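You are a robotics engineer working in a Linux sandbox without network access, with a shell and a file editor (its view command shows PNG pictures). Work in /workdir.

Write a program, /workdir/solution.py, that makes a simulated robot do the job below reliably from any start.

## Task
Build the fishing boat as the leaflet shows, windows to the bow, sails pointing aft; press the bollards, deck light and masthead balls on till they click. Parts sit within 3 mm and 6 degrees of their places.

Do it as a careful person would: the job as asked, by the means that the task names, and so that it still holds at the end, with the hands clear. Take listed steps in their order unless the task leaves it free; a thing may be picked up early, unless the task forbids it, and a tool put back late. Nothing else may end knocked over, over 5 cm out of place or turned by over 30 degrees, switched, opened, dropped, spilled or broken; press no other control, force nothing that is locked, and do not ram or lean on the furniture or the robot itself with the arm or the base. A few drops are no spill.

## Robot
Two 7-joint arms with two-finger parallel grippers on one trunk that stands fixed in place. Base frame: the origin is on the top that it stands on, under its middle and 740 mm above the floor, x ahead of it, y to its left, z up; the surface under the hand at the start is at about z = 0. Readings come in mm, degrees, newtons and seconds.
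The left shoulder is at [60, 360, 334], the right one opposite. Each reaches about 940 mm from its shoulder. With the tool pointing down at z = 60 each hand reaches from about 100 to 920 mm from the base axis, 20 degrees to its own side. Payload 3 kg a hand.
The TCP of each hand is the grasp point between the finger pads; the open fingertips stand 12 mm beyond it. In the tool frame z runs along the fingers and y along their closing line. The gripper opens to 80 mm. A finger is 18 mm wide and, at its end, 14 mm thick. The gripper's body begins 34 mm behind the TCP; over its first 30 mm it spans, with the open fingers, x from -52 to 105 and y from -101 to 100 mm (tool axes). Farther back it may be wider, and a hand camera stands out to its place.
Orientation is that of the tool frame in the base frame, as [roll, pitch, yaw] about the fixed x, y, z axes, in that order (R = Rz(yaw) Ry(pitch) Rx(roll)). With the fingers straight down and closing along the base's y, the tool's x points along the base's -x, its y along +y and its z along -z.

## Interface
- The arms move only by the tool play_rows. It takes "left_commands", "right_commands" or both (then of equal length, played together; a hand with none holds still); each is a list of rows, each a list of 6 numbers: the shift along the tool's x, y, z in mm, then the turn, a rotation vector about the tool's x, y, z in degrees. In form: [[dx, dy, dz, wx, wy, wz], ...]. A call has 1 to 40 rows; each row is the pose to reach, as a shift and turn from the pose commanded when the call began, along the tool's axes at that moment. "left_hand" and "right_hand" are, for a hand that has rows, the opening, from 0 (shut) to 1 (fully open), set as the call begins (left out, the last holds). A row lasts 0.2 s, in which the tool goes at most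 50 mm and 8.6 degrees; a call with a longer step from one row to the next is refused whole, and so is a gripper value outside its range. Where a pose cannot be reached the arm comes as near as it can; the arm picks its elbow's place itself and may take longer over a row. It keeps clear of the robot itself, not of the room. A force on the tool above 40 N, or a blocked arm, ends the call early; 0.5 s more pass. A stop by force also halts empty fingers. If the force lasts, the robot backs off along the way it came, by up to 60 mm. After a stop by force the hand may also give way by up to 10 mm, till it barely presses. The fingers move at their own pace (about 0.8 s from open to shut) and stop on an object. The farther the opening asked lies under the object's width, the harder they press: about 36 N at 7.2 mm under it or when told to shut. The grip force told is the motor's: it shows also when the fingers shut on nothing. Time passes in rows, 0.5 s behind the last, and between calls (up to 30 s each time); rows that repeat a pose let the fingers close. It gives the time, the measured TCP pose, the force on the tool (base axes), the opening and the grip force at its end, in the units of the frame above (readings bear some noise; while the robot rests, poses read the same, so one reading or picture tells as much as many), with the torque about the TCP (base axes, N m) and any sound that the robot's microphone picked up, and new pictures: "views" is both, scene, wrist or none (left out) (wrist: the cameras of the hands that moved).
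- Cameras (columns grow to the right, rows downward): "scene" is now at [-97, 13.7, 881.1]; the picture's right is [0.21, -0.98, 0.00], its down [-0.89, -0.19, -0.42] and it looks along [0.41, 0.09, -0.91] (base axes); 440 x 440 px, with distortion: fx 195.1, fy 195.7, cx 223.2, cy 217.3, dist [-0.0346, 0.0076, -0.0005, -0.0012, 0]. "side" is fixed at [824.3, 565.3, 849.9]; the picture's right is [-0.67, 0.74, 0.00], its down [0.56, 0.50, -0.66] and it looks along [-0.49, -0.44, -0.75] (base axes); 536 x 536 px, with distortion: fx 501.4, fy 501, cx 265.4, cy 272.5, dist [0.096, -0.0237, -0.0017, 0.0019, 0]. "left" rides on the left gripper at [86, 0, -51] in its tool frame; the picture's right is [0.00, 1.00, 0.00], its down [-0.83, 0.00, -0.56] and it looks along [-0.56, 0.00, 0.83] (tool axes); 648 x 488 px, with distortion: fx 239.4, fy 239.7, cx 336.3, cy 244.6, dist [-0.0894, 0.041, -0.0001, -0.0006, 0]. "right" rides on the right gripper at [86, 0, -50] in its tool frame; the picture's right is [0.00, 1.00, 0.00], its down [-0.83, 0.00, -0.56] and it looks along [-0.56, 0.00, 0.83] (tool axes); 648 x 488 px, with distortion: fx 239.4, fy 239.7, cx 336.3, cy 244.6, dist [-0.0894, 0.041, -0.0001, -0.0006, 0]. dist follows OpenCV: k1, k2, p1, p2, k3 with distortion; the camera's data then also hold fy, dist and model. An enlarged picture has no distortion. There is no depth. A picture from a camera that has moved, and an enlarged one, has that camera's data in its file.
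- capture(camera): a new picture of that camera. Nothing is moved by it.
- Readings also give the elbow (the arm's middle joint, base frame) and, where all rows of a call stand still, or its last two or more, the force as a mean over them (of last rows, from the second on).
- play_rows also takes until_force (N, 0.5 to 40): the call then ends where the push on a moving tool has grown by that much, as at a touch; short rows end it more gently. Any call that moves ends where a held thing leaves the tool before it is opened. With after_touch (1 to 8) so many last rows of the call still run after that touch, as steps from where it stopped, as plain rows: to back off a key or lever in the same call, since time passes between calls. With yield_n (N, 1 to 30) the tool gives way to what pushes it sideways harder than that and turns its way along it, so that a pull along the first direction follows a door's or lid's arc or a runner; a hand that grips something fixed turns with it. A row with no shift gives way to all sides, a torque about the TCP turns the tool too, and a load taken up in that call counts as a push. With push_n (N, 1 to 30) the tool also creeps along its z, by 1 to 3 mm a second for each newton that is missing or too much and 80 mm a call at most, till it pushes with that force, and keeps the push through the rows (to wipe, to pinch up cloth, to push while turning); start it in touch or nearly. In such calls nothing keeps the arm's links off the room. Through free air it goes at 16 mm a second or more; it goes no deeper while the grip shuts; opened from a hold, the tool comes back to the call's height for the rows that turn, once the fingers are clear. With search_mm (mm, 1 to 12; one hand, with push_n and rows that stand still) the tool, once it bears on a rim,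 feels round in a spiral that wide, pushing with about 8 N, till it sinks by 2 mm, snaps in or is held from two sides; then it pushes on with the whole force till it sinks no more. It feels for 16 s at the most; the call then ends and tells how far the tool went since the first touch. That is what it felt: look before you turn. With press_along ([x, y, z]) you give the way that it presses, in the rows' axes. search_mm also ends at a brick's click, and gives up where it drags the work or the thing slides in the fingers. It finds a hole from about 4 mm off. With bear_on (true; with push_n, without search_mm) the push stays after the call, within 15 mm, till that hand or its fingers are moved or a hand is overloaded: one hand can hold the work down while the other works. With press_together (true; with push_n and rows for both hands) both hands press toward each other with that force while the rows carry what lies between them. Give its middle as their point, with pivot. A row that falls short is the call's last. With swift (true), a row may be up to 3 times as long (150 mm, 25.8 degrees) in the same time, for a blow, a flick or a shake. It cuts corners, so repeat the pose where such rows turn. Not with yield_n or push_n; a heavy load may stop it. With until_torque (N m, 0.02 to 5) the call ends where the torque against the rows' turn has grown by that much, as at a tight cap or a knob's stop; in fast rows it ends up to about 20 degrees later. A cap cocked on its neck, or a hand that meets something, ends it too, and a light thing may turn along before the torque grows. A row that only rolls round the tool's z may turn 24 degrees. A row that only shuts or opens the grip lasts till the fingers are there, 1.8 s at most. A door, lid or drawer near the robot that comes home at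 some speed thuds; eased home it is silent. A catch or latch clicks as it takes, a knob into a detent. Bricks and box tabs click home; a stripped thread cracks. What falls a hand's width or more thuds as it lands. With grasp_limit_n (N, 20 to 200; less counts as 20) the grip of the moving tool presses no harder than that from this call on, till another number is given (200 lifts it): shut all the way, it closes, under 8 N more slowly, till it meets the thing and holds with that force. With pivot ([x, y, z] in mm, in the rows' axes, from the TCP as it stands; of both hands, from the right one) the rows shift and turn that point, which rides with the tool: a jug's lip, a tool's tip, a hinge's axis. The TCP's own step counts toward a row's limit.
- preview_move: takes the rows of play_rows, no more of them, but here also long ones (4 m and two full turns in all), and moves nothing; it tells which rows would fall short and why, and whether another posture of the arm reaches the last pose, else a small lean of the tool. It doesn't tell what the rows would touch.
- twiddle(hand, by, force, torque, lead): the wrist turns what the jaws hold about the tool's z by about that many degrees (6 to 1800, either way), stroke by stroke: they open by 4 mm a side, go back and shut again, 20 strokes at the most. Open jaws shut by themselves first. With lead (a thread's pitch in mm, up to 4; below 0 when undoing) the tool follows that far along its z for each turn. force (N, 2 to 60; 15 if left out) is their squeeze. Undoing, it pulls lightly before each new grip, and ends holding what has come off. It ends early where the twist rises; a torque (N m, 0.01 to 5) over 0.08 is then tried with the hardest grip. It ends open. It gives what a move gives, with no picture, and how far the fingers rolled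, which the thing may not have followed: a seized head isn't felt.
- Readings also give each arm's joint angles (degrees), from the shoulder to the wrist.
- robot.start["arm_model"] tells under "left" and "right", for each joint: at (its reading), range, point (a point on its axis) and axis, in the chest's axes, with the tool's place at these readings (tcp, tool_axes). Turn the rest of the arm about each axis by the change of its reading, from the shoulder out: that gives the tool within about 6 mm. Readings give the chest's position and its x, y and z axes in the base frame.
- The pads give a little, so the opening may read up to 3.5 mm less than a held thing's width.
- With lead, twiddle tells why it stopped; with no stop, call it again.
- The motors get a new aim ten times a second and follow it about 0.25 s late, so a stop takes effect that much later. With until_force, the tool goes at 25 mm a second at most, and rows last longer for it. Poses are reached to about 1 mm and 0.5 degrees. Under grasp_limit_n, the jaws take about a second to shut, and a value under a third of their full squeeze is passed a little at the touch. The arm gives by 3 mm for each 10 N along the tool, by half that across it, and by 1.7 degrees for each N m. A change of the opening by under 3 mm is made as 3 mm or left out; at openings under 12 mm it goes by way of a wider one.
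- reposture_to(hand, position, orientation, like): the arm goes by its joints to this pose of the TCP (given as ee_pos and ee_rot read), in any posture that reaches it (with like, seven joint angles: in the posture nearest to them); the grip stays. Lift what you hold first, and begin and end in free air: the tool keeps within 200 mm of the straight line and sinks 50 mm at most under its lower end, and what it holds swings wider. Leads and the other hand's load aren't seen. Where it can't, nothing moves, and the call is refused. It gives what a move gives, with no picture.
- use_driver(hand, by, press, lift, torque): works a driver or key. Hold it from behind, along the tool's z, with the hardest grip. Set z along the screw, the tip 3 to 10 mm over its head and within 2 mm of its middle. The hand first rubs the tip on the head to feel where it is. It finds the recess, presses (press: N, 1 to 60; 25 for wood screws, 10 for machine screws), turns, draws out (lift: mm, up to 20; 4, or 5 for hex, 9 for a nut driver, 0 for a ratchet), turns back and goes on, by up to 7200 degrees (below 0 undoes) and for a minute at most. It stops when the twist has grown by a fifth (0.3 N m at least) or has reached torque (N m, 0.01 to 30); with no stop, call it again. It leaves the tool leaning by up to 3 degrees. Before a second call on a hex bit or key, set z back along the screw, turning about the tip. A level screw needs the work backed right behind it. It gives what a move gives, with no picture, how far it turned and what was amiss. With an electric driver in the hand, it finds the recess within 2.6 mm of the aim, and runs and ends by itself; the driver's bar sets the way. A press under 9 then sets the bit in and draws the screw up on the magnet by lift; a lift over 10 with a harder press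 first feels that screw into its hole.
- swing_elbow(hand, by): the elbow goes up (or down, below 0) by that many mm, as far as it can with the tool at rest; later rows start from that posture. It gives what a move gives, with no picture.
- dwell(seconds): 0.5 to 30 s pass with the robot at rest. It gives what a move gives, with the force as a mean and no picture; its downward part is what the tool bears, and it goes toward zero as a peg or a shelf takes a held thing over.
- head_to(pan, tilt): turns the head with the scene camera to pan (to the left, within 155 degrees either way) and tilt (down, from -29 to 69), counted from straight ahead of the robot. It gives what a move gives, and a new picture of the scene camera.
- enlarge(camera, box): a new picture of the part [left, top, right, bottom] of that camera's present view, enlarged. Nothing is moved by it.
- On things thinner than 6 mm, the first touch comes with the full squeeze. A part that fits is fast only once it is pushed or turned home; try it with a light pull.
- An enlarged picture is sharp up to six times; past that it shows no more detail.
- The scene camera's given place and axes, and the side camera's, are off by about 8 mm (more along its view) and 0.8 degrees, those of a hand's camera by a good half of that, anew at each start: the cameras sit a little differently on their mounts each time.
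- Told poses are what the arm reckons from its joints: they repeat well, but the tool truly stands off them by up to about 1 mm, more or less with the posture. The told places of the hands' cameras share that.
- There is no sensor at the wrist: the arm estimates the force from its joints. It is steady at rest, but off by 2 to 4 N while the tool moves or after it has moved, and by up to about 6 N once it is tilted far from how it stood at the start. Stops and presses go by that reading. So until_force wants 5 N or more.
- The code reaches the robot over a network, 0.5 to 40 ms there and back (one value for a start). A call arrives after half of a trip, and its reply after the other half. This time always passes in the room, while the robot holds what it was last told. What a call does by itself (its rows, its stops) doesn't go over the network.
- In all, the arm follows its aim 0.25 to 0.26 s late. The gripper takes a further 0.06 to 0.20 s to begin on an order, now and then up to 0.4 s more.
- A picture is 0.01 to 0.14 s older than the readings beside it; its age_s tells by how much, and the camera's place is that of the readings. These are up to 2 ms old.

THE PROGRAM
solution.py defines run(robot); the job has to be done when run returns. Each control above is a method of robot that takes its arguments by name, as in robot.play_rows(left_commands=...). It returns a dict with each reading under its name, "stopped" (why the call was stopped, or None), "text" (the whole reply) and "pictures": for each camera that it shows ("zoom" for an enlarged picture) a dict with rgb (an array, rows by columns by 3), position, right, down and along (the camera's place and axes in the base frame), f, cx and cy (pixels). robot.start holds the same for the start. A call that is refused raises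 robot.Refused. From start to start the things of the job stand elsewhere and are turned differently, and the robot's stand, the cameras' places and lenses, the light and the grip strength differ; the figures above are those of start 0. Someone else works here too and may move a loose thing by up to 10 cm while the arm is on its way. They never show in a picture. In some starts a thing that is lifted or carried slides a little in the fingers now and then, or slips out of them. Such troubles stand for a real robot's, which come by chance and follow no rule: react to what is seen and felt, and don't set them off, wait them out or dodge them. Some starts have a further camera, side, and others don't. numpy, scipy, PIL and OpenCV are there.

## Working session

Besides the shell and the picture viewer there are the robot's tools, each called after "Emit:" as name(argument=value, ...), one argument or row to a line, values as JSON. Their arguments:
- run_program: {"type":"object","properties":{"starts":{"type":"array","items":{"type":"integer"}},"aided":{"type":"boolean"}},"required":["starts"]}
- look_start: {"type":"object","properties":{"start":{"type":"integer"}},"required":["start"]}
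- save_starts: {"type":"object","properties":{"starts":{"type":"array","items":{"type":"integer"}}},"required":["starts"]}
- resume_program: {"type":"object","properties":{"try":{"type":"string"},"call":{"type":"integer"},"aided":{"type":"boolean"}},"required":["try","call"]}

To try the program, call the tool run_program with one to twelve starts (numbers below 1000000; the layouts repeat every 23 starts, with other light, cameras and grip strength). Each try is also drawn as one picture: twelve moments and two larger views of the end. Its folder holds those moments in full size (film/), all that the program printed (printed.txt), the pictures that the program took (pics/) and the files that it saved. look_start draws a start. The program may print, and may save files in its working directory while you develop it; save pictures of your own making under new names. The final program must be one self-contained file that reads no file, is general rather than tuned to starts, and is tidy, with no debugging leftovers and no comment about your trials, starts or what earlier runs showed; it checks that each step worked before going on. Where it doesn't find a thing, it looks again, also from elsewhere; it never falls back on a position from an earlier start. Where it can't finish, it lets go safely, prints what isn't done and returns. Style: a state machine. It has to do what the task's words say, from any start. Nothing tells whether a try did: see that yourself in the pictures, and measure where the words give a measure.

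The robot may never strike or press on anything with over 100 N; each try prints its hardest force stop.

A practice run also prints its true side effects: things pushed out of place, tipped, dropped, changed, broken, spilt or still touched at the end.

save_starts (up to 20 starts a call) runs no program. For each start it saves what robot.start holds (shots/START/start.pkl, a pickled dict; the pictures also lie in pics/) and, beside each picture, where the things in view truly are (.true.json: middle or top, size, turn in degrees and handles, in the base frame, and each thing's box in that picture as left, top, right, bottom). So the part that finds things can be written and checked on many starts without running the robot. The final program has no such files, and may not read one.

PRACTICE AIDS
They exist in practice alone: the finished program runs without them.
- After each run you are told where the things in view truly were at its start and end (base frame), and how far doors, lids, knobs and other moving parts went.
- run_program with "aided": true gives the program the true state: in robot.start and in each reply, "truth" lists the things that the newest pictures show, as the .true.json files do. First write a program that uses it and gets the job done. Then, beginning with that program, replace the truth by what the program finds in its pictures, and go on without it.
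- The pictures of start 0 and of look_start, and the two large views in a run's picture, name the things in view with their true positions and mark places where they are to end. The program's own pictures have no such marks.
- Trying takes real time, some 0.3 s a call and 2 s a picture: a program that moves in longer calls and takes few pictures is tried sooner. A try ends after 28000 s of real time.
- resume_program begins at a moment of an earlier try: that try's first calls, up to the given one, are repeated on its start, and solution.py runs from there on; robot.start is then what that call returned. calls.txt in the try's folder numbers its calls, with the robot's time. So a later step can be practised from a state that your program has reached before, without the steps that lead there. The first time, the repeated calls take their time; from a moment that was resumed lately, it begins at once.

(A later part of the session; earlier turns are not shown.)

```bash
cd /workdir && python3 - <<'E'
import sys; sys.path.insert(0,'dev')
from ed import *
sub('d_kit.py','Step("deck light", DECK_LIGHT, (SQUARE_POST, 0, 128), 8)','Step("deck light", DECK_LIGHT, (SQUARE_POST, 0, 128), 9.7)')
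sub('d_kit.py',"""    x, z = head
    by_head = Side(frame([(8 + x) / 2, 0, 0], 90), 8 - x, 3, (z - 5, z + 5), (z,), bite=10)
""","""    over_cloth = [Side(frame([0, 9.7 * face, 0], 90 * face), 16, 0, (0, height), (height - 12, height - 6), dip=8)
                  for face in (1, -1)]
""")
sub('d_kit.py',"edgewise=(by_head,))","flatwise=over_cloth)")
sub('d_kit.py',"    edgewise: tuple = ()            # further sides, to take it by when it lies flat","    flatwise: tuple = ()            # further sides, to take it by when it lies with their x upwards")
sub('d_kit.py',"""    swing: float = 0.0      # how far they turn a sail by its cloth as they shut
""","""    swing: float = 0.0      # how far they turn a sail by its cloth as they shut
    dip: float = 0.0        # how far they first feel on downwards, to rest on that cloth
""")
sub('g_plan.py',"""    found, sides = {}, part.kind.sides + part.kind.edgewise * (part.parent is None)
""","""    found, sides = {}, [*part.kind.sides, *(side for side in part.kind.flatwise if (part.pose @ side.axes)[2, 0] > 0.9)]
""")
sub('g_plan.py',"""("lean", float), ("sound", bool)])""","""("lean", float), ("dip", float), ("sound", bool)])""")
sub('g_plan.py',"""    found["sound"], found["lean"] = flaw == 0, lean
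""","""    found["sound"], found["lean"], found["dip"] = flaw == 0, lean, side.dip
""")
E
python3 -c "
import json
print([ (x['call']) for x in map(json.loads,open('runs/043_start195/snaps.jsonl'))][-12:])"; tail -5 runs/043_start195/calls.txt | cut -c1-120; bash dev/seg.sh 43_195 800 892 '==|BLOCK' | head -20; sed -n 1,30p src/h_hand.py
```

```text
[754, 758, 769, 776, 787, 791, 802, 882, 893, 897, 908, 913]
916 1392.5 s capture
917 1392.7 s enlarge
918 1399.3 s reposture_to
919 1401.2 s reposture_to
920 1402.2 s reposture_to
[801] BLOCKED the grip missed the part
[801] == recover orange sail t=1162 m406
[802] == search orange sail t=1164 m406
[802] == plan orange sail t=1164 m406
[802] == approach orange sail t=1164 m406
[807] == search orange sail t=1180 m406
[813] == search orange sail t=1188 m406
[816] == search orange sail t=1196 m406
[820] == search orange sail t=1203 m406
[825] == search orange sail t=1210 m406
[828] == search orange sail t=1217 m406
[831] == search orange sail t=1220 m406
[833] == search orange sail t=1227 m406
[837] == search orange sail t=1231 m406
[843] == search orange sail t=1239 m406
[848] == search orange sail t=1247 m406
[852] == search orange sail t=1251 m406
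[856] == search orange sail t=1260 m406
[861] == search orange sail t=1269 m406
[866] == search orange sail t=1277 m406

# ---------------------------------------------------------------- moving and looking

NARROWEST_VIEW = 36.0       # the radius that an enlarged picture covers at least
STANDSTILL = [[0.0] * 6]
PRESS_STEP = 1.4            # adds about 3 N against something hard


class Trouble(Exception):
    """Something did not go as planned."""


class Blocked(Trouble):
    """A move could not be planned, was refused, or did not arrive."""


class Slipped(Trouble):
    """The held part has left the fingers, or twisted between them."""


class Hand:
    """One arm with its gripper and camera. Every reply of the robot keeps the world's postures up to date."""

    def __init__(self, robot, world, arm):
        self.robot, self.world, self.arm, self.name = robot, world, arm, arm.name
        self.correction = np.eye(4)     # from the camera's pose as told to its true one
        self.green = TABLE_GREEN        # the table's colour in its latest pictures
        self.load = None                # the part held
        self.grip = None                # the tool's pose in that part's axes
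        self.first_grip = None          # the same, before the part could sag or slide
```

```bash
cd /workdir && python3 - <<'E'
import sys; sys.path.insert(0,'dev')
from ed import *
sub('h_hand.py',"""        astray = six_of(inverse(pose @ hold["stance"]) @ self.pose)
""","""        if hold["dip"]:
            self.glide(raised(self.pose, -hold["dip"]), 1, until_force=5)
        astray = six_of(inverse(pose @ hold["stance"]) @ self.pose)
""")
s=open('dev/tail.py').read()
s=s.replace("    if OPT.get('drops'):\n        rng","    if OPT.get('only'): b.todo=[s for s in STEPS if s.name in OPT['only']]\n    if OPT.get('drops'):\n        rng")
open('dev/tail.py','w').write(s)
E
python3 build.py dev/tail.py dev/opt.py; python3 dev/lint.py
cat > dev/s4.py <<'E'
# s4.py RUN:call:part ... : the transfer found from a snapshot
exec(open('/workdir/dev/m2.py').read().split("if __name")[0])
for a in A:
    n,c,name=a.split(':'); b=snap(n+':'+c); s=next(s for s in STEPS if s.name==name); bare=b.scout.cells[b.scout.bare]; t0=time.time()
    b.planner.picks_left=MOST_PICKS
    T=b.planner.fitting(s) or b.planner.staging(b.todo,s,bare)
    _print(a,pp(b.world.parts[s].pose),tr(T).split(' q ')[0],T and ('seat cost %.0f'%T.targets.costs[T.place.index]),'%.0fs'%(time.time()-t0),flush=True)
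E
(timeout 500 python3 dev/s4.py "43_195:696:orange sail" "43_195:769:orange sail" "43_195:908:orange sail" > /tmp/a.txt 2>&1 &); python3 -c "
import json
for n in (199,203): print([ (x['call']) for x in map(json.loads,open(f'runs/043_start{n}/snaps.jsonl'))][-24:])"; sleep 60; cat /tmp/a.txt
```

```text
unused top []
[620, 659, 664, 692, 718, 738, 750, 754, 762, 774, 789, 793, 804, 809, 823, 827, 833, 835, 885, 887, 915, 917, 918, 919]
[343, 362, 395, 421, 447, 469, 495, 517, 544, 582, 604, 616, 622, 634, 634, 639, 653, 659, 677, 693, 713, 717, 729, 741]
43_195:696:orange sail (421.24 99.90 7.98 | yaw 33.4 lean 90.0) ASIDE orange sail right cost 21.3 (pick 9.6 place 11.7) w16/32 grip [  0.3 -13.6  74.6][0, -1, 0, -15, 0, 2] tilt 90 slant 15/0 seat cost 11 24s
43_195:769:orange sail (470.44 29.98 7.98 | yaw 74.3 lean 90.0) right cost 24.4 (pick 6.3 place 18.2) w16/28 grip [  0.3 -13.7  79. ] tilt 90 slant 0/90 seat cost 15 3s
43_195:908:orange sail (525.86 -17.98 7.53 | yaw 109.1 lean 91.6) left cost 22.5 (pick 5.3 place 17.1) w16/28 grip [  0.3 -13.7  72.9] tilt 92 slant 0/92 seat cost 15 5s
```

```bash
cd /workdir && cat > dev/opt.py <<'E'
ATTEMPTS=16
OPT['only']=['fore mast','aft mast','mast collar','orange sail','white sail']
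OPT['drops']=[['orange sail'],['white sail']]
OPT['lift']=0.2
OPT['seed']=3
E
python3 build.py dev/tail.py dev/opt.py; cp -r src bak/src_23; rm -rf runs/038_*/pics runs/04[012]_*/pics
```

```text
(no output)
```

Emit:
run_program(
  starts=[195,199,203,197,193,205],
  aided=true,
)

```text
start 195: the program ran to its end; ended at 379 s after 235 calls; force stops 0; side effects: none; picture: runs/044_start195/film.png
truly, at the start (base frame, mm): boat hull middle [258.0, 48.0, 68.0], turned -89.0 degrees; deckhouse middle [443.0, -336.0, 13.0], turned -78.0 degrees; wheelhouse middle [249.0, -294.0, 16.0], turned -93.0 degrees; cabin roof middle [521.0, -177.0, 8.0], turned 100.0 degrees; red side lamp middle [390.0, 169.0, 9.0], turned -25.0 degrees; green side lamp middle [391.0, 92.0, 9.0], turned 151.0 degrees; smokestack middle [412.0, -151.0, 23.0], turned -150.0 degrees; teal fish load middle [390.0, -63.0, 12.0], turned 108.0 degrees; orange fish load middle [355.0, -172.0, 12.0], turned 10.0 degrees; winch drum middle [155.0, -72.0, 11.0], turned 137.0 degrees; mast middle [338.0, 399.0, 82.0], turned -87.0 degrees; orange sail middle [266.0, 431.0, 54.0], turned -87.0 degrees; mast middle [330.0, 549.0, 82.0], turned -87.0 degrees; white sail middle [260.0, 535.0, 48.0], turned -87.0 degrees; mast collar middle [498.0, 440.0, 8.0], turned 72.0 degrees; deck light middle [298.0, -392.0, 8.0], turned -27.0 degrees
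truly, at the end (base frame, mm): boat hull middle [258.0, 48.0, 68.0], turned -89.0 degrees; deckhouse middle [443.0, -336.0, 13.0], turned -78.0 degrees; wheelhouse middle [249.0, -294.0, 16.0], turned -93.0 degrees; cabin roof middle [521.0, -177.0, 8.0], turned 100.0 degrees; red side lamp middle [390.0, 169.0, 9.0], turned -25.0 degrees; green side lamp middle [391.0, 92.0, 9.0], turned 151.0 degrees; smokestack middle [412.0, -151.0, 23.0], turned -150.0 degrees; teal fish load middle [390.0, -63.0, 12.0], turned 108.0 degrees; orange fish load middle [355.0, -172.0, 12.0], turned 10.0 degrees; winch drum middle [155.0, -72.0, 11.0], turned 137.0 degrees; mast middle [261.0, -52.0, 132.0], turned 32.0 degrees; orange sail middle [261.0, -17.0, 143.0], turned -89.0 degrees; mast middle [256.0, 185.0, 132.0], turned -166.0 degrees; white sail middle [255.0, 209.0, 134.0], turned -88.0 degrees; mast collar middle [260.0, -54.0, 94.0], turned 57.0 degrees; deck light middle [298.0, -392.0, 8.0], turned -27.0 degrees
left 0 real 487 | 2 [117] take: a part slipped in the left hand; [163] take: a part slipped in the right hand

start 199: the program ran to its end; ended at 468 s after 286 calls; force stops 0; side effects: none; picture: runs/044_start199/film.png
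truly, at the start (base frame, mm): boat hull middle [268.0, 93.0, 68.0], turned -96.0 degrees; deckhouse middle [209.0, -266.0, 13.0], turned 116.0 degrees; wheelhouse middle [225.0, -166.0, 16.0], turned -6.0 degrees; cabin roof middle [315.0, -393.0, 8.0], turned 175.0 degrees; red side lamp middle [378.0, 45.0, 9.0], turned -175.0 degrees; green side lamp middle [263.0, 454.0, 9.0], turned 68.0 degrees; smokestack middle [72.0, -52.0, 23.0], turned -66.0 degrees; teal fish load middle [475.0, -65.0, 12.0], turned -49.0 degrees; orange fish load middle [410.0, -222.0, 12.0], turned -121.0 degrees; winch drum middle [445.0, 78.0, 11.0], turned 164.0 degrees; mast middle [481.0, 364.0, 82.0], turned -106.0 degrees; orange sail middle [423.0, 417.0, 54.0], turned -106.0 degrees; mast middle [521.0, 508.0, 82.0], turned -106.0 degrees; white sail middle [451.0, 517.0, 48.0], turned -106.0 degrees; mast collar middle [152.0, 146.0, 8.0], turned 5.0 degrees; deck light middle [63.0, -109.0, 8.0], turned 172.0 degrees
truly, at the end (base frame, mm): boat hull middle [268.0, 93.0, 68.0], turned -96.0 degrees; deckhouse middle [209.0, -266.0, 13.0], turned 116.0 degrees; wheelhouse middle [225.0, -166.0, 16.0], turned -6.0 degrees; cabin roof middle [315.0, -393.0, 8.0], turned 175.0 degrees; red side lamp middle [378.0, 45.0, 9.0], turned -175.0 degrees; green side lamp middle [263.0, 454.0, 9.0], turned 68.0 degrees; smokestack middle [72.0, -52.0, 23.0], turned -66.0 degrees; teal fish load middle [475.0, -65.0, 12.0], turned -49.0 degrees; orange fish load middle [410.0, -222.0, 12.0], turned -121.0 degrees; winch drum middle [445.0, 78.0, 11.0], turned 164.0 degrees; mast middle [256.0, -6.0, 132.0], turned -175.0 degrees; orange sail middle [259.0, 29.0, 144.0], turned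 -96.0 degrees; mast middle [283.0, 230.0, 132.0], turned -157.0 degrees; white sail middle [286.0, 254.0, 134.0], turned -96.0 degrees; mast collar middle [256.0, -8.0, 94.0], turned -16.0 degrees; deck light middle [63.0, -109.0, 8.0], turned 172.0 degrees
left 0 real 614 | 1 [149] carry: a part slipped in the left hand

start 203: the program ran to its end; ended at 707 s after 416 calls; force stops 2, the hardest at 40 N; side effects: none; picture: runs/044_start203/film.png
truly, at the start (base frame, mm): boat hull middle [285.0, -10.0, 68.0], turned -90.0 degrees; deckhouse middle [143.0, 10.0, 13.0], turned 59.0 degrees; wheelhouse middle [218.0, -324.0, 16.0], turned -24.0 degrees; cabin roof middle [341.0, -454.0, 8.0], turned -81.0 degrees; red side lamp middle [305.0, 451.0, 9.0], turned 92.0 degrees; green side lamp middle [571.0, 376.0, 9.0], turned 127.0 degrees; smokestack middle [460.0, -133.0, 23.0], turned -24.0 degrees; teal fish load middle [524.0, -416.0, 12.0], turned 36.0 degrees; orange fish load middle [379.0, -271.0, 12.0], turned -17.0 degrees; winch drum middle [389.0, -338.0, 11.0], turned 111.0 degrees; mast middle [485.0, 270.0, 82.0], turned -81.0 degrees; orange sail middle [410.0, 295.0, 54.0], turned -81.0 degrees; mast middle [462.0, 419.0, 82.0], turned -81.0 degrees; white sail middle [394.0, 398.0, 48.0], turned -81.0 degrees; deck light middle [278.0, -235.0, 8.0], turned 64.0 degrees; bollard middle [387.0, -80.0, 9.0], turned -175.0 degrees
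truly, at the end (base frame, mm): boat hull middle [286.0, -10.0, 68.0], turned -90.0 degrees; deckhouse middle [143.0, 10.0, 13.0], turned 59.0 degrees; wheelhouse middle [218.0, -324.0, 16.0], turned -24.0 degrees; cabin roof middle [341.0, -454.0, 8.0], turned -81.0 degrees; red side lamp middle [305.0, 451.0, 9.0], turned 92.0 degrees; green side lamp middle [571.0, 376.0, 9.0], turned 127.0 degrees; smokestack middle [460.0, -133.0, 23.0], turned -24.0 degrees; teal fish load middle [524.0, -416.0, 12.0], turned 36.0 degrees; orange fish load middle [379.0, -271.0, 12.0], turned -17.0 degrees; winch drum middle [389.0, -338.0, 11.0], turned 111.0 degrees; mast middle [286.0, -110.0, 132.0], turned -150.0 degrees; orange sail middle [291.0, -75.0, 143.0], turned -98.0 degrees; mast middle [286.0, 126.0, 132.0], turned -148.0 degrees; white sail middle [291.0, 137.0, 127.0], turned -159.0 degrees; deck light middle [278.0, -235.0, 8.0], turned 64.0 degrees; bollard middle [387.0, -80.0, 9.0], turned -175.0 degrees
left 1 real 960 | 5 [271] take: the grip missed the part; [287] take: the grip missed the part; [348] plan: no way to bring the white sail to its place; [415] plan: no way to bring the white sail to its place

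start 197: the program ran to its end; ended at 496 s after 291 calls; force stops 0; side effects: none; picture: runs/044_start197/film.png
truly, at the start (base frame, mm): boat hull middle [285.0, -10.0, 68.0], turned -90.0 degrees; deckhouse middle [273.0, -457.0, 13.0], turned -104.0 degrees; wheelhouse middle [388.0, -214.0, 16.0], turned -150.0 degrees; cabin roof middle [399.0, -114.0, 8.0], turned 87.0 degrees; red side lamp middle [114.0, -28.0, 9.0], turned 122.0 degrees; green side lamp middle [221.0, 343.0, 9.0], turned 119.0 degrees; smokestack middle [423.0, -290.0, 23.0], turned 166.0 degrees; teal fish load middle [235.0, -312.0, 12.0], turned -103.0 degrees; orange fish load middle [492.0, -184.0, 12.0], turned 180.0 degrees; winch drum middle [58.0, -113.0, 11.0], turned -57.0 degrees; mast middle [456.0, 275.0, 82.0], turned -101.0 degrees; orange sail middle [395.0, 324.0, 54.0], turned -101.0 degrees; mast middle [485.0, 422.0, 82.0], turned -101.0 degrees; white sail middle [414.0, 425.0, 48.0], turned -101.0 degrees; mast collar middle [166.0, 128.0, 8.0], turned -72.0 degrees; deck light middle [126.0, -98.0, 8.0], turned 5.0 degrees
truly, at the end (base frame, mm): boat hull middle [285.0, -10.0, 68.0], turned -90.0 degrees; deckhouse middle [273.0, -457.0, 13.0], turned -104.0 degrees; wheelhouse middle [388.0, -214.0, 16.0], turned -150.0 degrees; cabin roof middle [399.0, -114.0, 8.0], turned 87.0 degrees; red side lamp middle [114.0, -28.0, 9.0], turned 122.0 degrees; green side lamp middle [221.0, 343.0, 9.0], turned 119.0 degrees; smokestack middle [423.0, -290.0, 23.0], turned 166.0 degrees; teal fish load middle [235.0, -312.0, 12.0], turned -103.0 degrees; orange fish load middle [492.0, -184.0, 12.0], turned 180.0 degrees; winch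 drum middle [58.0, -113.0, 11.0], turned -57.0 degrees; mast middle [285.0, -112.0, 132.0], turned -78.0 degrees; orange sail middle [431.0, 244.0, 28.0], turned 173.0 degrees; mast middle [285.0, 127.0, 132.0], turned 161.0 degrees; white sail middle [285.0, 152.0, 133.0], turned -89.0 degrees; mast collar middle [285.0, -112.0, 94.0], turned 138.0 degrees; deck light middle [126.0, -98.0, 8.0], turned 5.0 degrees
left 1 real 705 | 7 [285] plan: no way to bring the orange sail to its place; [288] plan: no way to bring the orange sail to its place; [289] plan: no way to bring the orange sail to its place; [290] plan: no way to bring the orange sail to its place

start 193: the program ran to its end; ended at 974 s after 571 calls; force stops 0; side effects: none; picture: runs/044_start193/film.png
truly, at the start (base frame, mm): boat hull middle [272.0, 96.0, 68.0], turned -88.0 degrees; deckhouse middle [323.0, -319.0, 13.0], turned 134.0 degrees; wheelhouse middle [41.0, -188.0, 16.0], turned -138.0 degrees; cabin roof middle [280.0, -149.0, 8.0], turned 18.0 degrees; red side lamp middle [514.0, 158.0, 9.0], turned -64.0 degrees; green side lamp middle [265.0, 398.0, 9.0], turned -100.0 degrees; smokestack middle [375.0, -156.0, 23.0], turned 108.0 degrees; teal fish load middle [465.0, -163.0, 12.0], turned 118.0 degrees; orange fish load middle [563.0, -292.0, 12.0], turned 23.0 degrees; winch drum middle [144.0, -209.0, 11.0], turned 142.0 degrees; mast middle [415.0, 346.0, 82.0], turned -88.0 degrees; orange sail middle [343.0, 379.0, 54.0], turned -88.0 degrees; mast middle [408.0, 496.0, 82.0], turned -88.0 degrees; white sail middle [339.0, 483.0, 48.0], turned -88.0 degrees; mast collar middle [171.0, 358.0, 8.0], turned -156.0 degrees; deck light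 middle [465.0, 156.0, 8.0], turned 172.0 degrees
truly, at the end (base frame, mm): boat hull middle [272.0, 96.0, 68.0], turned -88.0 degrees; deckhouse middle [323.0, -319.0, 13.0], turned 134.0 degrees; wheelhouse middle [41.0, -188.0, 16.0], turned -138.0 degrees; cabin roof middle [280.0, -149.0, 8.0], turned 18.0 degrees; red side lamp middle [514.0, 158.0, 9.0], turned -64.0 degrees; green side lamp middle [265.0, 398.0, 9.0], turned -100.0 degrees; smokestack middle [375.0, -156.0, 23.0], turned 108.0 degrees; teal fish load middle [465.0, -163.0, 12.0], turned 118.0 degrees; orange fish load middle [563.0, -292.0, 12.0], turned 23.0 degrees; winch drum middle [144.0, -209.0, 11.0], turned 142.0 degrees; mast middle [275.0, -4.0, 132.0], turned -88.0 degrees; orange sail middle [273.0, 32.0, 143.0], turned -88.0 degrees; mast middle [267.0, 234.0, 132.0], turned -153.0 degrees; white sail middle [265.0, 264.0, 215.0], turned -88.0 degrees; mast collar middle [275.0, -5.0, 94.0], turned -62.0 degrees; deck light middle [465.0, 156.0, 8.0], turned 172.0 degrees
left 1 real 1264 | 7 [455] search: a part is nowhere to be seen; [462] plan: no way to bring the white sail to its place; [571] check: EXC olution.py", line 2584, in part
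    return self.transfer.part
           ^^^^^^^^^^^^^^^^^^
AttributeError: 'NoneType' object has no attribute 'part'
; CRASH 
                ~~^^^
  File "solution.py", line 3019, in check
    step, part = self.step, self.part
                            ^^^^^^^^^
  File "solution.py", line 2584, in part
    return self.transfer.part
           ^^^^^^^^^^^^^^^^^^
AttributeError: 'NoneType' object has no attribute 'part'

start 205: the program ran to its end; ended at 1602 s after 964 calls; force stops 0; side effects: none; picture: runs/044_start205/film.png
truly, at the start (base frame, mm): boat hull middle [285.0, -10.0, 68.0], turned -90.0 degrees; deckhouse middle [324.0, -380.0, 13.0], turned 140.0 degrees; wheelhouse middle [155.0, -133.0, 16.0], turned -6.0 degrees; cabin roof middle [188.0, -298.0, 8.0], turned -132.0 degrees; red side lamp middle [182.0, 188.0, 9.0], turned 84.0 degrees; green side lamp middle [254.0, 422.0, 9.0], turned 134.0 degrees; smokestack middle [377.0, -106.0, 23.0], turned -129.0 degrees; teal fish load middle [459.0, 52.0, 12.0], turned -166.0 degrees; orange fish load middle [605.0, -228.0, 12.0], turned -40.0 degrees; winch drum middle [310.0, -244.0, 11.0], turned -105.0 degrees; mast middle [390.0, 233.0, 82.0], turned -117.0 degrees; orange sail middle [345.0, 298.0, 54.0], turned -117.0 degrees; mast middle [460.0, 366.0, 82.0], turned -117.0 degrees; white sail middle [393.0, 390.0, 48.0], turned -117.0 degrees; mast collar middle [206.0, 262.0, 8.0], turned 87.0 degrees; deck light middle [195.0, -186.0, 8.0], turned 57.0 degrees
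truly, at the end (base frame, mm): boat hull middle [286.0, -11.0, 68.0], turned -90.0 degrees; deckhouse middle [324.0, -380.0, 13.0], turned 140.0 degrees; wheelhouse middle [155.0, -133.0, 16.0], turned -6.0 degrees; cabin roof middle [188.0, -298.0, 8.0], turned -132.0 degrees; red side lamp middle [182.0, 188.0, 9.0], turned 84.0 degrees; green side lamp middle [254.0, 422.0, 9.0], turned 134.0 degrees; smokestack middle [377.0, -106.0, 23.0], turned -129.0 degrees; teal fish load middle [459.0, 52.0, 12.0], turned -166.0 degrees; orange fish load middle [605.0, -228.0, 12.0], turned -40.0 degrees; winch drum middle [310.0, -244.0, 11.0], turned -105.0 degrees; mast middle [287.0, -112.0, 132.0], turned -72.0 degrees; orange sail middle [358.0, -118.0, 39.0], turned 83.0 degrees; mast middle [285.0, 126.0, 132.0], turned -89.0 degrees; white sail middle [237.0, 177.0, 29.0], turned 110.0 degrees; mast collar middle [287.0, -112.0, 94.0], turned 48.0 degrees; deck light middle [195.0, -186.0, 8.0], turned 57.0 degrees
left 2 real 2116 | 7 [549] plan: no way to bring the orange sail to its place; [568] carry: a part slipped in the right hand; [778] search: a part is nowhere to be seen; [954] search: a part is nowhere to be seen
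```

```bash
cd /workdir; python3 dev/q4.py | grep ^044 | cut -c1-140; for n in 199 203 197 193 205; do echo "== $n"; grep -E "FORCED|BLOCKED|EXC|STOPPED" runs/044_start$n/log.txt | cut -c1-120 | awk '{k=$0; sub(/^\[[0-9]+\] /,"",k); if(k==p){c++} else {if(c>0) print "   x"c+1; c=0; print}; p=k} END{if(c>0) print "   x"c+1}'; python3 dev/tt.py 44_$n 100 1000 "orange sail" "white sail" | cut -c1-700; done
```

```text
044_193 207 right w16/28 grip [ 0.3 -13.7 73. ] tilt 90 slant 0/90 z  22.0 w 14.0
044_199 164 left w16/28 grip [ 0.3 13.6 80. ] tilt 75 slant 15/75 z  20.9 w 14.6
044_199 205 A orange right w16/30 grip [ 0.3 13.6 73.1][0, -1, 0, -7, 0, -1] tilt 94 slant 8/4 z  21.3 w 14.6
044_199 225 right w16/28 grip [ 0.3 13.7 73. ] tilt 90 slant 0/90 z  23.2 w 13.0
044_203 209 left w16/28 grip [ 0.4 -13.5 67. ] tilt 75 slant 15/75 z  20.5 w 14.4
044_203 253 A white right w72/80 grip [-0.5 -8. 36. ][0, 0, 0, 0, 0, 0] tilt 90 slant 19/19 z  15.2 w 71.8
044_203 270 right w16/28 grip [ 0.4 -13.2 67.9] tilt 62 slant 28/62 z  18.9 w 19.6
044_203 286 right w16/28 grip [ 0.5 -13.5 61.1] tilt 75 slant 15/75 z  20.8 w 20.8
044_203 298 right w16/28 grip [ 0.5 -13.5 61.1] tilt 74 slant 15/74 z  22.0 w 14.4
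== 199
[147] FORCED DROP orange sail (388.39 133.68 162.13 | yaw -100.3 lean 0.7)
[149] BLOCKED a part slipped in the left hand
44_199 229 orange s [262, 28, 388] y-102 t0 | 230 orange s [263, 28, 268] y-102 t0 | 230 white sa [451, 518, 48] y-105 t1 | 232 orange s [287, 23, 268] y-102 t0 | 235 orange s [260, 25, 247] y-96 t1 | 237 orange s [260, 26, 239] y-96 t1 | 238 orange s [260, 27, 145] y-96 t0 | 262 white sa [451, 517, 121] y-106 t1 | 263 white sa [285, 252, 263] y-97 t0 | 265 white sa [292, 229, 263] y-97 t0 | 268 white sa [287, 255, 240] y-97 t1 | 270 white sa [287, 254, 233] y-97 t1 | 271 white sa [287, 253, 134] y-96 t1 | 272 orange s [259, 29, 144] y-96 t2
== 203
[182] FORCED DROP white sail (287.02 126.63 227.07 | yaw -90.0 lean 0.2)
[184] BLOCKED a part slipped in the right hand
[271] BLOCKED the grip missed the part
   x2
[348] BLOCKED no way to bring the white sail to its place
   x2
44_203 298 white sa [442, 142, 9] y-144 t103 | 299 white sa [442, 143, 81] y-144 t104 | 300 white sa [441, 143, 322] y-144 t104 | 301 orange s [286, -74, 143] y-91 t3 | 301 white sa [355, 104, 237] y-134 t61 | 302 white sa [308, 129, 249] y-110 t22 | 303 white sa [283, 150, 261] y-101 t14 | 305 white sa [258, 146, 261] y-101 t14 | 308 white sa [284, 151, 238] y-101 t14 | 310 white sa [284, 151, 231] y-101 t14 | 311 orange s [295, -74, 146] y-92 t4 | 311 white sa [283, 151, 132] y-101 t15 | 312 orange s [291, -75, 143] y-98 t2 | 312 white sa [291, 137, 127] y-159 t2
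== 197
[153] FORCED DROP orange sail (366.00 61.97 239.40 | yaw -95.3 lean 0.3)
[155] BLOCKED a part slipped in the right hand
[235] BLOCKED no way to bring the orange sail to its place
[248] FORCED DROP white sail (409.03 402.15 53.15 | yaw -100.7 lean 0.1)
[250] BLOCKED a part slipped in the left hand
[285] BLOCKED no way to bring the orange sail to its place
   x4
44_197 153 orange s [369, 97, 281] y-95 t1 | 154 orange s [400, 243, 57] y104 t118 | 155 orange s [432, 244, 28] y173 t104 | 248 white sa [414, 425, 90] y-101 t1 | 268 white sa [414, 426, 122] y-102 t2 | 269 white sa [352, 174, 342] y-92 t1 | 270 white sa [291, 143, 398] y-90 t0 | 271 white sa [286, 150, 263] y-90 t0 | 273 white sa [285, 124, 263] y-90 t0 | 274 orange s [431, 244, 28] y173 t104 | 276 white sa [285, 150, 242] y-90 t0 | 278 white sa [285, 150, 234] y-90 t0 | 279 white sa [286, 150, 144] y-90 t0 | 280 white sa [285, 152, 133] y-89 t2
== 193
[70] BLOCKED the fingers didn't get round the part
[190] FORCED DROP orange sail (326.74 165.08 218.45 | yaw -86.1 lean 2.3)
[192] BLOCKED a part slipped in the right hand
[275] FORCED DROP white sail (267.99 231.57 227.96 | yaw -88.0 lean 0.2)
[277] BLOCKED a part slipped in the left hand
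[455] BLOCKED a part is nowhere to be seen
[462] BLOCKED no way to bring the white sail to its place
[571] EXC Traceback (most recent call last):
44_193 212 orange s [295, -35, 269] y126 t1 | 214 orange s [315, -20, 269] y126 t1 | 217 orange s [294, -36, 247] y125 t1 | 221 orange s [294, -35, 238] y122 t0 | 222 orange s [294, -35, 144] y122 t0 | 222 white sa [338, 483, 48] y-87 t1 | 248 orange s [275, 31, 270] y-89 t2 | 250 orange s [275, 6, 270] y-89 t2 | 253 orange s [274, 30, 249] y-88 t1 | 255 orange s [274, 31, 241] y-88 t1 | 256 orange s [274, 30, 145] y-88 t1 | 274 white sa [338, 483, 121] y-87 t1 | 275 white sa [267, 256, 263] y-88 t0 | 276 white sa [265, 264, 215] y-88 t9
== 205
[140] FORCED DROP orange sail (285.45 -113.22 226.78 | yaw -90.1 lean 0.1)
[142] BLOCKED a part slipped in the right hand
[322] BLOCKED a part is nowhere to be seen
   x2
[549] BLOCKED no way to bring the orange sail to its place
[566] FORCED DROP white sail (311.69 183.62 218.43 | yaw -95.3 lean 0.5)
[568] BLOCKED a part slipped in the right hand
[778] BLOCKED a part is nowhere to be seen
   x2
44_205 100 orange s [345, 298, 54] y-117 t1 | 100 white sa [393, 390, 48] y-117 t1 | 138 orange s [345, 298, 128] y-117 t2 | 139 orange s [336, 45, 275] y-100 t2 | 140 orange s [285, -77, 268] y-90 t2 | 141 orange s [287, -55, 212] y-90 t32 | 148 orange s [294, -36, 207] y-96 t42 | 151 orange s [358, -118, 39] y83 t7 | 151 white sa [393, 390, 48] y-117 t1 | 565 white sa [392, 390, 123] y-117 t1 | 566 white sa [314, 208, 254] y-95 t1 | 567 white sa [237, 177, 29] y110 t90
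```

```bash
cd /workdir && bash dev/seg.sh 43_187 490 720 '== plan|BLOCK|transfer: [^N]' | cut -c1-150 | head -40; for d in runs/0[34]*_start{3,26,49,72,95,118,141,164,187,1015}; do [ -f $d/log.txt ] && echo $d $(grep -A3 "== plan green side" $d/log.txt | grep -m1 "transfer: [^N]" | cut -c1-130) $(grep -m1 "ASIDE green" $d/log.txt | cut -c1-140); done; python3 dev/m2.py 43_187:497 36_3:0 2>&1 | tail -3
```

```text
[497] == plan green side lamp t=667 m306
[497] BLOCKED no way to bring the green side lamp to its place
[502] == plan fore mast t=680 m306
[502] transfer: left cost 6.4 (pick 4.9 place 0.8) w10/22 grip [ 1. 0 115.9] tilt 15 slant 15/15 q [-15. -21. 1. 160. 4. 56. 8.] -> [ 56. 2. 2. 131. 8
[517] BLOCKED a part slipped in the left hand
[522] == plan fore mast t=704 m306
[522] transfer: left cost 5.3 (pick 4.5 place 0.8) w10/22 grip [ 1. 0 115.9] tilt 15 slant 15/15 q [-15. -21. 1. 160. 4. 56. 8.] -> [ 56. 2. 2. 131. 8
[544] == plan green side lamp t=732 m306
[544] BLOCKED no way to bring the green side lamp to its place
[549] == plan aft mast t=743 m306
[549] transfer: left cost 7.6 (pick 4.7 place 2.1) w10/22 grip [ 1. 0 115.9] tilt 15 slant 15/15 q [-43. -20. 3. 158. 1. 56. -2.] -> [ 38. -31. 0 162.
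[574] == plan green side lamp t=777 m306
[574] BLOCKED no way to bring the green side lamp to its place
[579] == plan mast collar t=788 m306
[579] transfer: left cost 11.2 (pick 1.2 place 9.2) w19/31 grip [0 0 14.] tilt 0 slant 0/0 q [ 13. 12. 0 148. 0 20. -1.] -> [ 63. -6. -3. 141. 0 46. 3
[606] == plan green side lamp t=822 m306
[606] BLOCKED no way to bring the green side lamp to its place
[611] == plan orange sail t=834 m306
[611] transfer: right cost 8.5 (pick 4.9 place 3.6) w16/28 grip [ 1. 0 85.9] tilt 15 slant 15/15 q [ 45. 58. 41. 68. -28. 54. -33.] -> [ 45. -34. 6. 1
[626] BLOCKED a part slipped in the right hand
[630] == plan orange sail t=859 m306
[634] == plan orange sail t=867 m306
[634] transfer: right cost 5.0 (pick 3.1 place 1.8) w16/28 grip [ 0.1 -0.1 86. ] tilt 1 slant 0/2 q [ 51. -26. 3. 148. 1. 58. -41.] -> [ 54. -28. 0 15
[661] == plan green side lamp t=917 m306
[661] transfer: ASIDE green side lamp right cost 24.3 (pick 21.4 place 2.9) w13/48 grip [-3.2 0 15.8][1, 11, 1, 6, 0, -6] tilt 49 slant 49/49 q [50. 6
[661] transfer: right cost 3.1 (pick 1.4 place 1.7) w13/25 grip [ 0 0. 14.5] tilt 0 slant 0/0 q [ 21. 7. 0 155. 0 18. 95.] -> [ 65. 4. 0 136. 0 39. 35
[680] == plan green side lamp t=956 m324
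[680] transfer: right cost 3.2 (pick 1.7 place 1.5) w13/25 grip [ 0 0. 14.5] tilt 0 slant 0/0 q [ 21. 7. 0 155. 0 18. 35.] -> [ 65. 4. 0 136. 0 39. 35
[703] == plan white sail t=981 m324
[703] transfer: left cost 16.1 (pick 12.4 place 2.9) w16/28 grip [ 2.8 1.1 68.6] tilt 50 slant 50/50 q [-42. -15. 33. 168. -35. 63. -28.] -> [ 4. -17.
runs/030_start3
runs/035_start3 [556] transfer: ASIDE green side lamp right cost 21.9 (pick 19.0 place 2.9) w13/44 grip [-3. -0. 15.2][1, 9, 1, 4, 0, -4] tilt [47] transfer: ASIDE green side lamp right cost 21.7 (pick 18.6 place 2.6) w13/46 grip [-3. -0. 15.5][-1, 10, -1, -4, 0, 5] tilt 47 slan
runs/036_start3 [617] transfer: ASIDE green side lamp right cost 23.2 (pick 20.6 place 2.6) w13/44 grip [-4.4 -0. 15.5][0, 9, -1, -3, 0, 4] til [47] transfer: ASIDE green side lamp left cost 23.1 (pick 19.5 place 3.6) w13/74 grip [ 2.9 0. 15.5][-1, -24, -1, 3, 0, -4] tilt 48 slan
runs/031_start49 [608] transfer: ASIDE green side lamp right cost 22.7 (pick 19.1 place 2.8) w13/36 grip [-2.6 -0. 15.7][0, 4, 0, -5, 0, 6] tilt [58] transfer: ASIDE green side lamp left cost 22.9 (pick 18.0 place 3.7) w13/27 grip [ 3.4 0. 19.5][0, 0, 0, 2, 0, -2] tilt 51 slant 51
runs/038_start164 [619] transfer: ASIDE green side lamp right cost 23.4 (pick 20.5 place 2.9) w13/42 grip [-4.1 -0. 15.6][1, 8, 1, 5, 0, -4] tilt [51] transfer: ASIDE green side lamp left cost 23.0 (pick 19.3 place 3.7) w13/80 grip [ 2.4 0. 16.2][-1, -27, -1, 1, 0, -2] tilt 49 slan
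runs/040_start164
runs/041_start164
runs/042_start164
runs/043_start187 [661] transfer: ASIDE green side lamp right cost 24.3 (pick 21.4 place 2.9) w13/48 grip [-3.2 -0. 15.8][1, 11, 1, 6, 0, -6] til [57] transfer: ASIDE green side lamp right cost 24.9 (pick 22.2 place 2.7) w13/45 grip [-3.6 -0. 15.9][1, 9, 1, 6, 0, -5] tilt 48 slant 4
    n,c=spec.split(':'); d=[d for d in map(json.loads,open(rundir(n)+'/snaps.jsonl')) if d['call']<=int(c)][-1]
                           ~~~~~~~~~~~~~~~~~~~~~~~~~~~~~~~~~~~~~~~~~~~~~~~~~~~~~~~~~~~~~~~~~~~~~~~~~~~~~~~~^^^^
IndexError: list index out of range
```

```bash
cd /workdir && grep -A8 "== plan green side" runs/043_start187/log.txt | head -8 | cut -c1-150; grep "^\[57\].*green" runs/043_start187/log.txt | cut -c1-330; cat > dev/s5.py <<'E'
exec(open('/workdir/dev/m2.py').read().split("if __name")[0])
for a in A:
    n,c,name=a.split(':'); b=snap(n+':'+c); s=next(s for s in STEPS if s.name==name); bare=b.scout.cells[b.scout.bare]; t0=time.time()
    P=b.planner; P.picks_left=10**6; part=b.world.parts[s]
    tg=P.free_spots(part,bare); gs=P.rough_picks(part,tg); _print(len(gs),[round(g['cost'].min()) for g in gs][:30])
    T=P.transfer(part,tg,gs)
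    _print(a,pp(part.pose),pp(b.world.rack.pose),tr(T),10**6-P.picks_left,'%.0fs'%(time.time()-t0),flush=True)
E
timeout 500 python3 dev/s5.py "43_187:497:green side lamp" "43_187:57:green side lamp"; python3 dev/m2.py 43_187:497
```

```text
[497] == plan green side lamp t=667 m306
[497]   transfer: NONE 0.0s
[497]   transfer: NONE 0.0s
[497] BLOCKED no way to bring the green side lamp to its place
[497] == recover fore mast t=667 m306
[497] == search fore mast t=667 m306
[497]   find: left 1 legs p1.0 to [  0. -45.   0. 105.   0. 120. -45.] tcp [274. 360. 672.] 0.0s
[499]   find: right 1 legs p1.0 to [ 69.  32.   1.  89.  13.  56. -77.] tcp [277. 318. 235.] 0.0s
[57]   transfer: ASIDE green side lamp right cost 24.9 (pick 22.2 place 2.7) w13/45 grip [-3.6 -0.  15.9][1, 9, 1, 6, 0, -5] tilt 48 slant 48/48 q [54. 65. 24. 64. 30. 61. 71.] -> [ 14.  28.   1. 120.  11.  79.   8.] z 16 idle 0 0.2s
0 []
43_187:497:green side lamp (175.76 402.75 -0.00 | yaw 0.0 lean 0.0) (300.04 483.80 -0.00 | yaw -65.3 lean 0.0) NONE 0 4s
0 []
43_187:57:green side lamp (175.76 402.75 -0.00 | yaw 0.0 lean 0.0) (300.04 483.80 -0.00 | yaw -65.3 lean 0.0) NONE 0 3s
```

View /workdir/v/a.png

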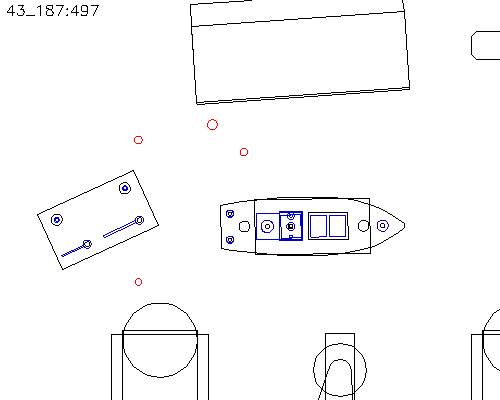

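```bash
cd /workdir && cat > dev/s6.py <<'E'
exec(open('/workdir/dev/m2.py').read().split("if __name")[0])
for a in A:
    n,c,name=a.split(':'); b=snap(n+':'+c); s=next(s for s in STEPS if s.name==name); bare=b.scout.cells[b.scout.bare]
    P=b.planner; part=b.world.parts[s]; _print(a,pp(part.pose),pp(b.world.rack.pose),[pp(b.world.parts[x].pose) for x in STEPS if x.name=='orange sail'])
    for LEEWAY in (2.5,3.0,3.5,5):
        tg=P.free_spots(part,bare); gs=P.rough_picks(part,tg)
        if gs:
            g=np.concatenate(gs); room=P.hand_room(g['tool'],APPROACH,g['opening'],lean=g['lean'])
            _print(LEEWAY,len(g),'best room %.2f'%room.max(),tr(P.transfer(part,tg,gs)).split(' q ')[0],flush=True)
        else: _print(LEEWAY,'none')
E
timeout 500 python3 dev/s6.py "43_187:497:green side lamp" "36_3:617:green side lamp"
```

```text
43_187:497:green side lamp (175.76 402.75 -0.00 | yaw 0.0 lean 0.0) (300.04 483.80 -0.00 | yaw -65.3 lean 0.0) ['(299.57 401.04 12.00 | yaw -65.3 lean 0.0)']
2.5 none
3.0 none
3.5 none
5 3 best room -4.56 ASIDE green side lamp right cost 54.5 (pick 52.7 place 0.9) w13/58 grip [-6.2 -0.  16.6][1, 16, 1, 4, 0, -5] tilt 34 slant 34/34
36_3:617:green side lamp (177.46 400.96 0.00 | yaw 0.0 lean 0.0) (301.20 483.81 -0.00 | yaw -65.5 lean 0.0) ['(288.03 -47.41 100.64 | yaw -89.0 lean 0.0)']
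2.5 121 best room 3.56 ASIDE green side lamp right cost 22.5 (pick 19.5 place 3.0) w13/39 grip [-3.4 -0.  15.9][0, 6, 0, -4, 0, 4] tilt 50 slant 50/50
3.0 146 best room 3.56 ASIDE green side lamp right cost 22.5 (pick 19.5 place 3.0) w13/39 grip [-3.4 -0.  15.9][0, 6, 0, -4, 0, 4] tilt 50 slant 50/50
3.5 166 best room 3.56 ASIDE green side lamp right cost 22.5 (pick 19.5 place 3.0) w13/39 grip [-3.4 -0.  15.9][0, 6, 0, -4, 0, 4] tilt 50 slant 50/50
5 219 best room 4.42 ASIDE green side lamp right cost 23.5 (pick 20.7 place 2.8) w13/47 grip [-3.5 -0.  15.5][-1, 10, -1, -5, 0, 4] tilt 48 slant 48/48
```

```bash
cd /workdir && bash dev/seg.sh 44_199 162 226 '== (plan|set_a|put|sight)|BLOCK|measure_grip|hand=0 |uf=5|triang.*3 ' | cut -c1-160; python3 dev/tt.py 44_199 160 228 "orange sail"; echo; bash dev/seg.sh 44_203 207 312 '== (plan|set_a|put|sight)|BLOCK|measure_grip|hand=0 |uf=5|triang.*3 |40 N' | cut -c1-160;  python3 dev/tt.py 44_203 205 297 "white sail"
```

```text
[162] triangulate: 3 (336.70 235.82 6.50 | yaw 150.8 lean 90) [74.24, 0.74, 33.97]
[168] measure_grip: [1.5, 0, -0.4, 0.2, 0.8, -0.3] share 0.40 0.27 part (256.96 -7.87 225.91 | yaw -96.7 lean 1.1)
[168] == sight orange sail t=252 m322
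[173] measure_grip: [0, 0.1, 0, 0.1, 0.1, -0.1] share 0.44 0.44 part (256.53 -6.97 205.42 | yaw -96.7 lean 0.5)
[181] measure_grip: [2.5, 0, 1.8, 0.2, -0.3, 0] share 0.40 0.42 part (255.29 -7.83 102.96 | yaw -96.8 lean 0.3)
[191] == plan orange sail t=292 m322
[203] triangulate: 3 (116.15 -11.34 7.73 | yaw 166.7 lean 90) [-73.7, -2.58, 6.79]
[210] measure_grip: [1.2, 1.1, -3.1, -7.5, -0.3, -0.1] share 0.59 0.59 part (449.53 -317.92 83.26 | yaw 59.9 lean 90.5)
[210] == plan orange sail t=333 m322
[211] == set_aside orange sail t=336 m322
[215] == plan orange sail t=344 m322
[221] triangulate: 2 (450.89 -318.73 7.53 | yaw 60.2 lean 90) [-73.43, -0.45, 49.6]
[223] triangulate: 3 (451.08 -318.69 7.66 | yaw 60.1 lean 90) [-73.08, -0.67, 13.62]
44_199 172 orange s [263, 28, 247] y-89 t9 | 174 orange s [263, 28, 238] y-89 t9 | 175 orange s [264, 27, 145] y-89 t8 | 182 orange s [160, 22, 6] y167 t90 | 206 orange s [161, 21, 78] y166 t93 | 207 orange s [210, 40, 102] y150 t87 | 208 orange s [243, 125, 159] y144 t78 | 209 orange s [469, -369, 77] y59 t93 | 211 orange s [470, -370, 82] y59 t92 | 212 orange s [470, -370, 13] y59 t92 | 213 orange s [470, -370, 5] y59 t92 | 225 orange s [470, -371, 10] y60 t90 | 227 orange s [416, -147, 169] y-28 t89 | 228 orange s [306, 16, 333] y-106 t19

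[207] triangulate: 3 (333.22 326.79 7.14 | yaw 159.8 lean 90) [61.37, -1.32, 30.49]
[218] measure_grip: [0, 0.1, 0, 0, 0, 0.3] share 0.22 0.20 part (288.99 128.24 225.58 | yaw 119.8 lean 0.8)
[218] == sight white sail t=338 m300
[223] measure_grip: [0, 0.1, -0.1, 0.1, 0, 0] share 0.22 0.20 part (284.49 126.70 204.58 | yaw 120.4 lean 1.2)
[232] measure_grip: [0, 0, 0, 0.1, 0.1, -0.1] share 0.24 0.27 part (289.89 126.77 137.41 | yaw 120.3 lean 1.4)
[244] == plan white sail t=378 m300
[252] triangulate: 3 (379.17 136.84 8.03 | yaw 173.7 lean 90) [1.14, -36.68, 7.09]
[256] measure_grip: [0, 0.1, -0.1, -0.2, 0.2, -0.3] share 0.58 0.57 part (411.51 148.82 82.90 | yaw -150 lean 90.4)
[256] == set_aside white sail t=412 m300
[260] == plan white sail t=421 m300
[268] triangulate: 3 (410.56 150.27 7.75 | yaw -149.0 lean 90) [-53.61, 1.22, 43.26]
[270] r rows1 [0. 0 0. 0 0. 0.] right_hand=0 -> [446.8, 91.5, 18.9] F [-1.5, 0.7, -0.8] w 19.6 0 stopped in row 1 (right hand): the force on the tool passed its
[271] BLOCKED the grip missed the part
[272] == plan white sail t=441 m300
[276] == plan white sail t=446 m300
[284] triangulate: 3 (405.43 155.72 7.43 | yaw -148.2 lean 89.4) [-56.05, 1.37, 29.45]
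[286] r rows1 [0. 0 0. 0 0. 0.] right_hand=0 -> [439.3, 104.0, 20.8] F [2.2, -2.3, 0.6] w 20.8 0.3 stopped in row 1 (right hand): the force on the tool passed i
[287] BLOCKED the grip missed the part
[288] == plan white sail t=469 m300
[296] triangulate: 3 (403.13 158.35 7.68 | yaw -148.2 lean 89.4) [-54.89, 1.55, 29.13]
[304] measure_grip: [0, -0.1, 0, 0, 0.1, 0.2] share 0.28 0.28 part (285.32 126.05 227.05 | yaw -90 lean 0.3)
[304] == sight white sail t=494 m300
[309] measure_grip: [0, 0, 0, 0, 0, -0.2] share 0.31 0.31 part (286.84 127.05 204.60 | yaw -89.9 lean 0.4)
44_203 228 white sa [302, 108, 175] y109 t15 | 230 white sa [303, 108, 172] y109 t15 | 233 white sa [304, 108, 133] y109 t15 | 234 white sa [307, 93, 89] y41 t43 | 235 white sa [399, 98, 5] y174 t90 | 254 white sa [426, 95, 81] y174 t90 | 255 white sa [450, 130, 81] y-149 t91 | 257 white sa [450, 131, 13] y-149 t90 | 258 white sa [450, 131, 5] y-149 t90 | 269 white sa [448, 131, 6] y-148 t98 | 270 white sa [445, 137, 5] y-148 t90 | 285 white sa [445, 137, 6] y-147 t98 | 286 white sa [443, 140, 6] y-147 t97 | 287 white sa [442, 140, 5] y-148 t91
```

```bash
cd /workdir && python3 - <<'E'
import sys; sys.path.insert(0,'dev')
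from ed import *
sub('g_plan.py',"""    found["sound"], found["lean"], found["dip"] = flaw == 0, lean, side.dip
""","""    cocked = (side.dip > 0) * (np.abs(tilt) + np.hypot(roll, skew))     # a cloth would turn flush with the fingertip
    found["sound"], found["lean"], found["dip"] = (flaw == 0) & (rough | (cocked == 0)), lean, side.dip
""")
sub('g_plan.py',"""+ np.abs(offset) / (3 + length / 6) + np.maximum(9 - overlap, 0) / 1.5 + 10 * flaw
""","""+ np.abs(offset) / (3 + length / 6) + np.maximum(9 - overlap, 0) / 1.5 + 10 * flaw + cocked / 3
""")
E
grep -n "def look_at_pegs" -A32 src/i_scout.py; grep -n "self.part\b" src/j_builder.py | wc -l
```

```text
385:    def look_at_pegs(self, hand, wide):
386-        """Looks whether a lost part has dropped on to its peg on the rack or on the boat."""
387-        world = self.world
388-        for step in self.missing():
389-            part, homes = world.parts[step], [(world.seat(step), world.hull)]
390-            for home, parent in homes + ([(world.rack.pose @ frame(step.racked), world.rack)] if step.racked else []):
391-                top = carry(home, [part.shape.high * UP])
392-                if part.pose is None and np.linalg.norm(top - wide.eye) < 450 and wide.shows(top, margin=15)[0]:
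393-                    part.put(home, parent)
394-                    sighting = self.measure_fitted([self.close_view(hand, part, 30)], step, home)
395-                    if sighting.cover < 0.25 or sighting.share < 0.5:
396-                        part.local = part.parent = None
397-
398-    def wide(self, hand):
399-        view = self.balanced(hand.look(), hand.green)
400-        hand.green = view.green
401-        return view
402-
403-    def scan(self, hand, view=None):
404-        """Takes in what a hand's camera shows; tells whether the hull and the rack still stand where they stood."""
405-        world = self.world
406-        view = view or self.wide(hand)
407-        steady = [self.track(view, thing) for thing in (world.hull, world.rack, world.leaflet)]
408-        if False in steady[:2]:
409-            return False
410-        self.measure_table(view, 40)
411-        self.forget_moved(view, hand)
412-        self.look_at_pegs(hand, view)
413-        tried = list(self.strangers)
414-        spots = self.spots(view)
415-        while spots:
416-            point, radius = spots.pop(0)
417-            if all(np.linalg.norm(point - other) + abs(radius - size) > 8 + size / 4 for other, size in tried):
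17
```

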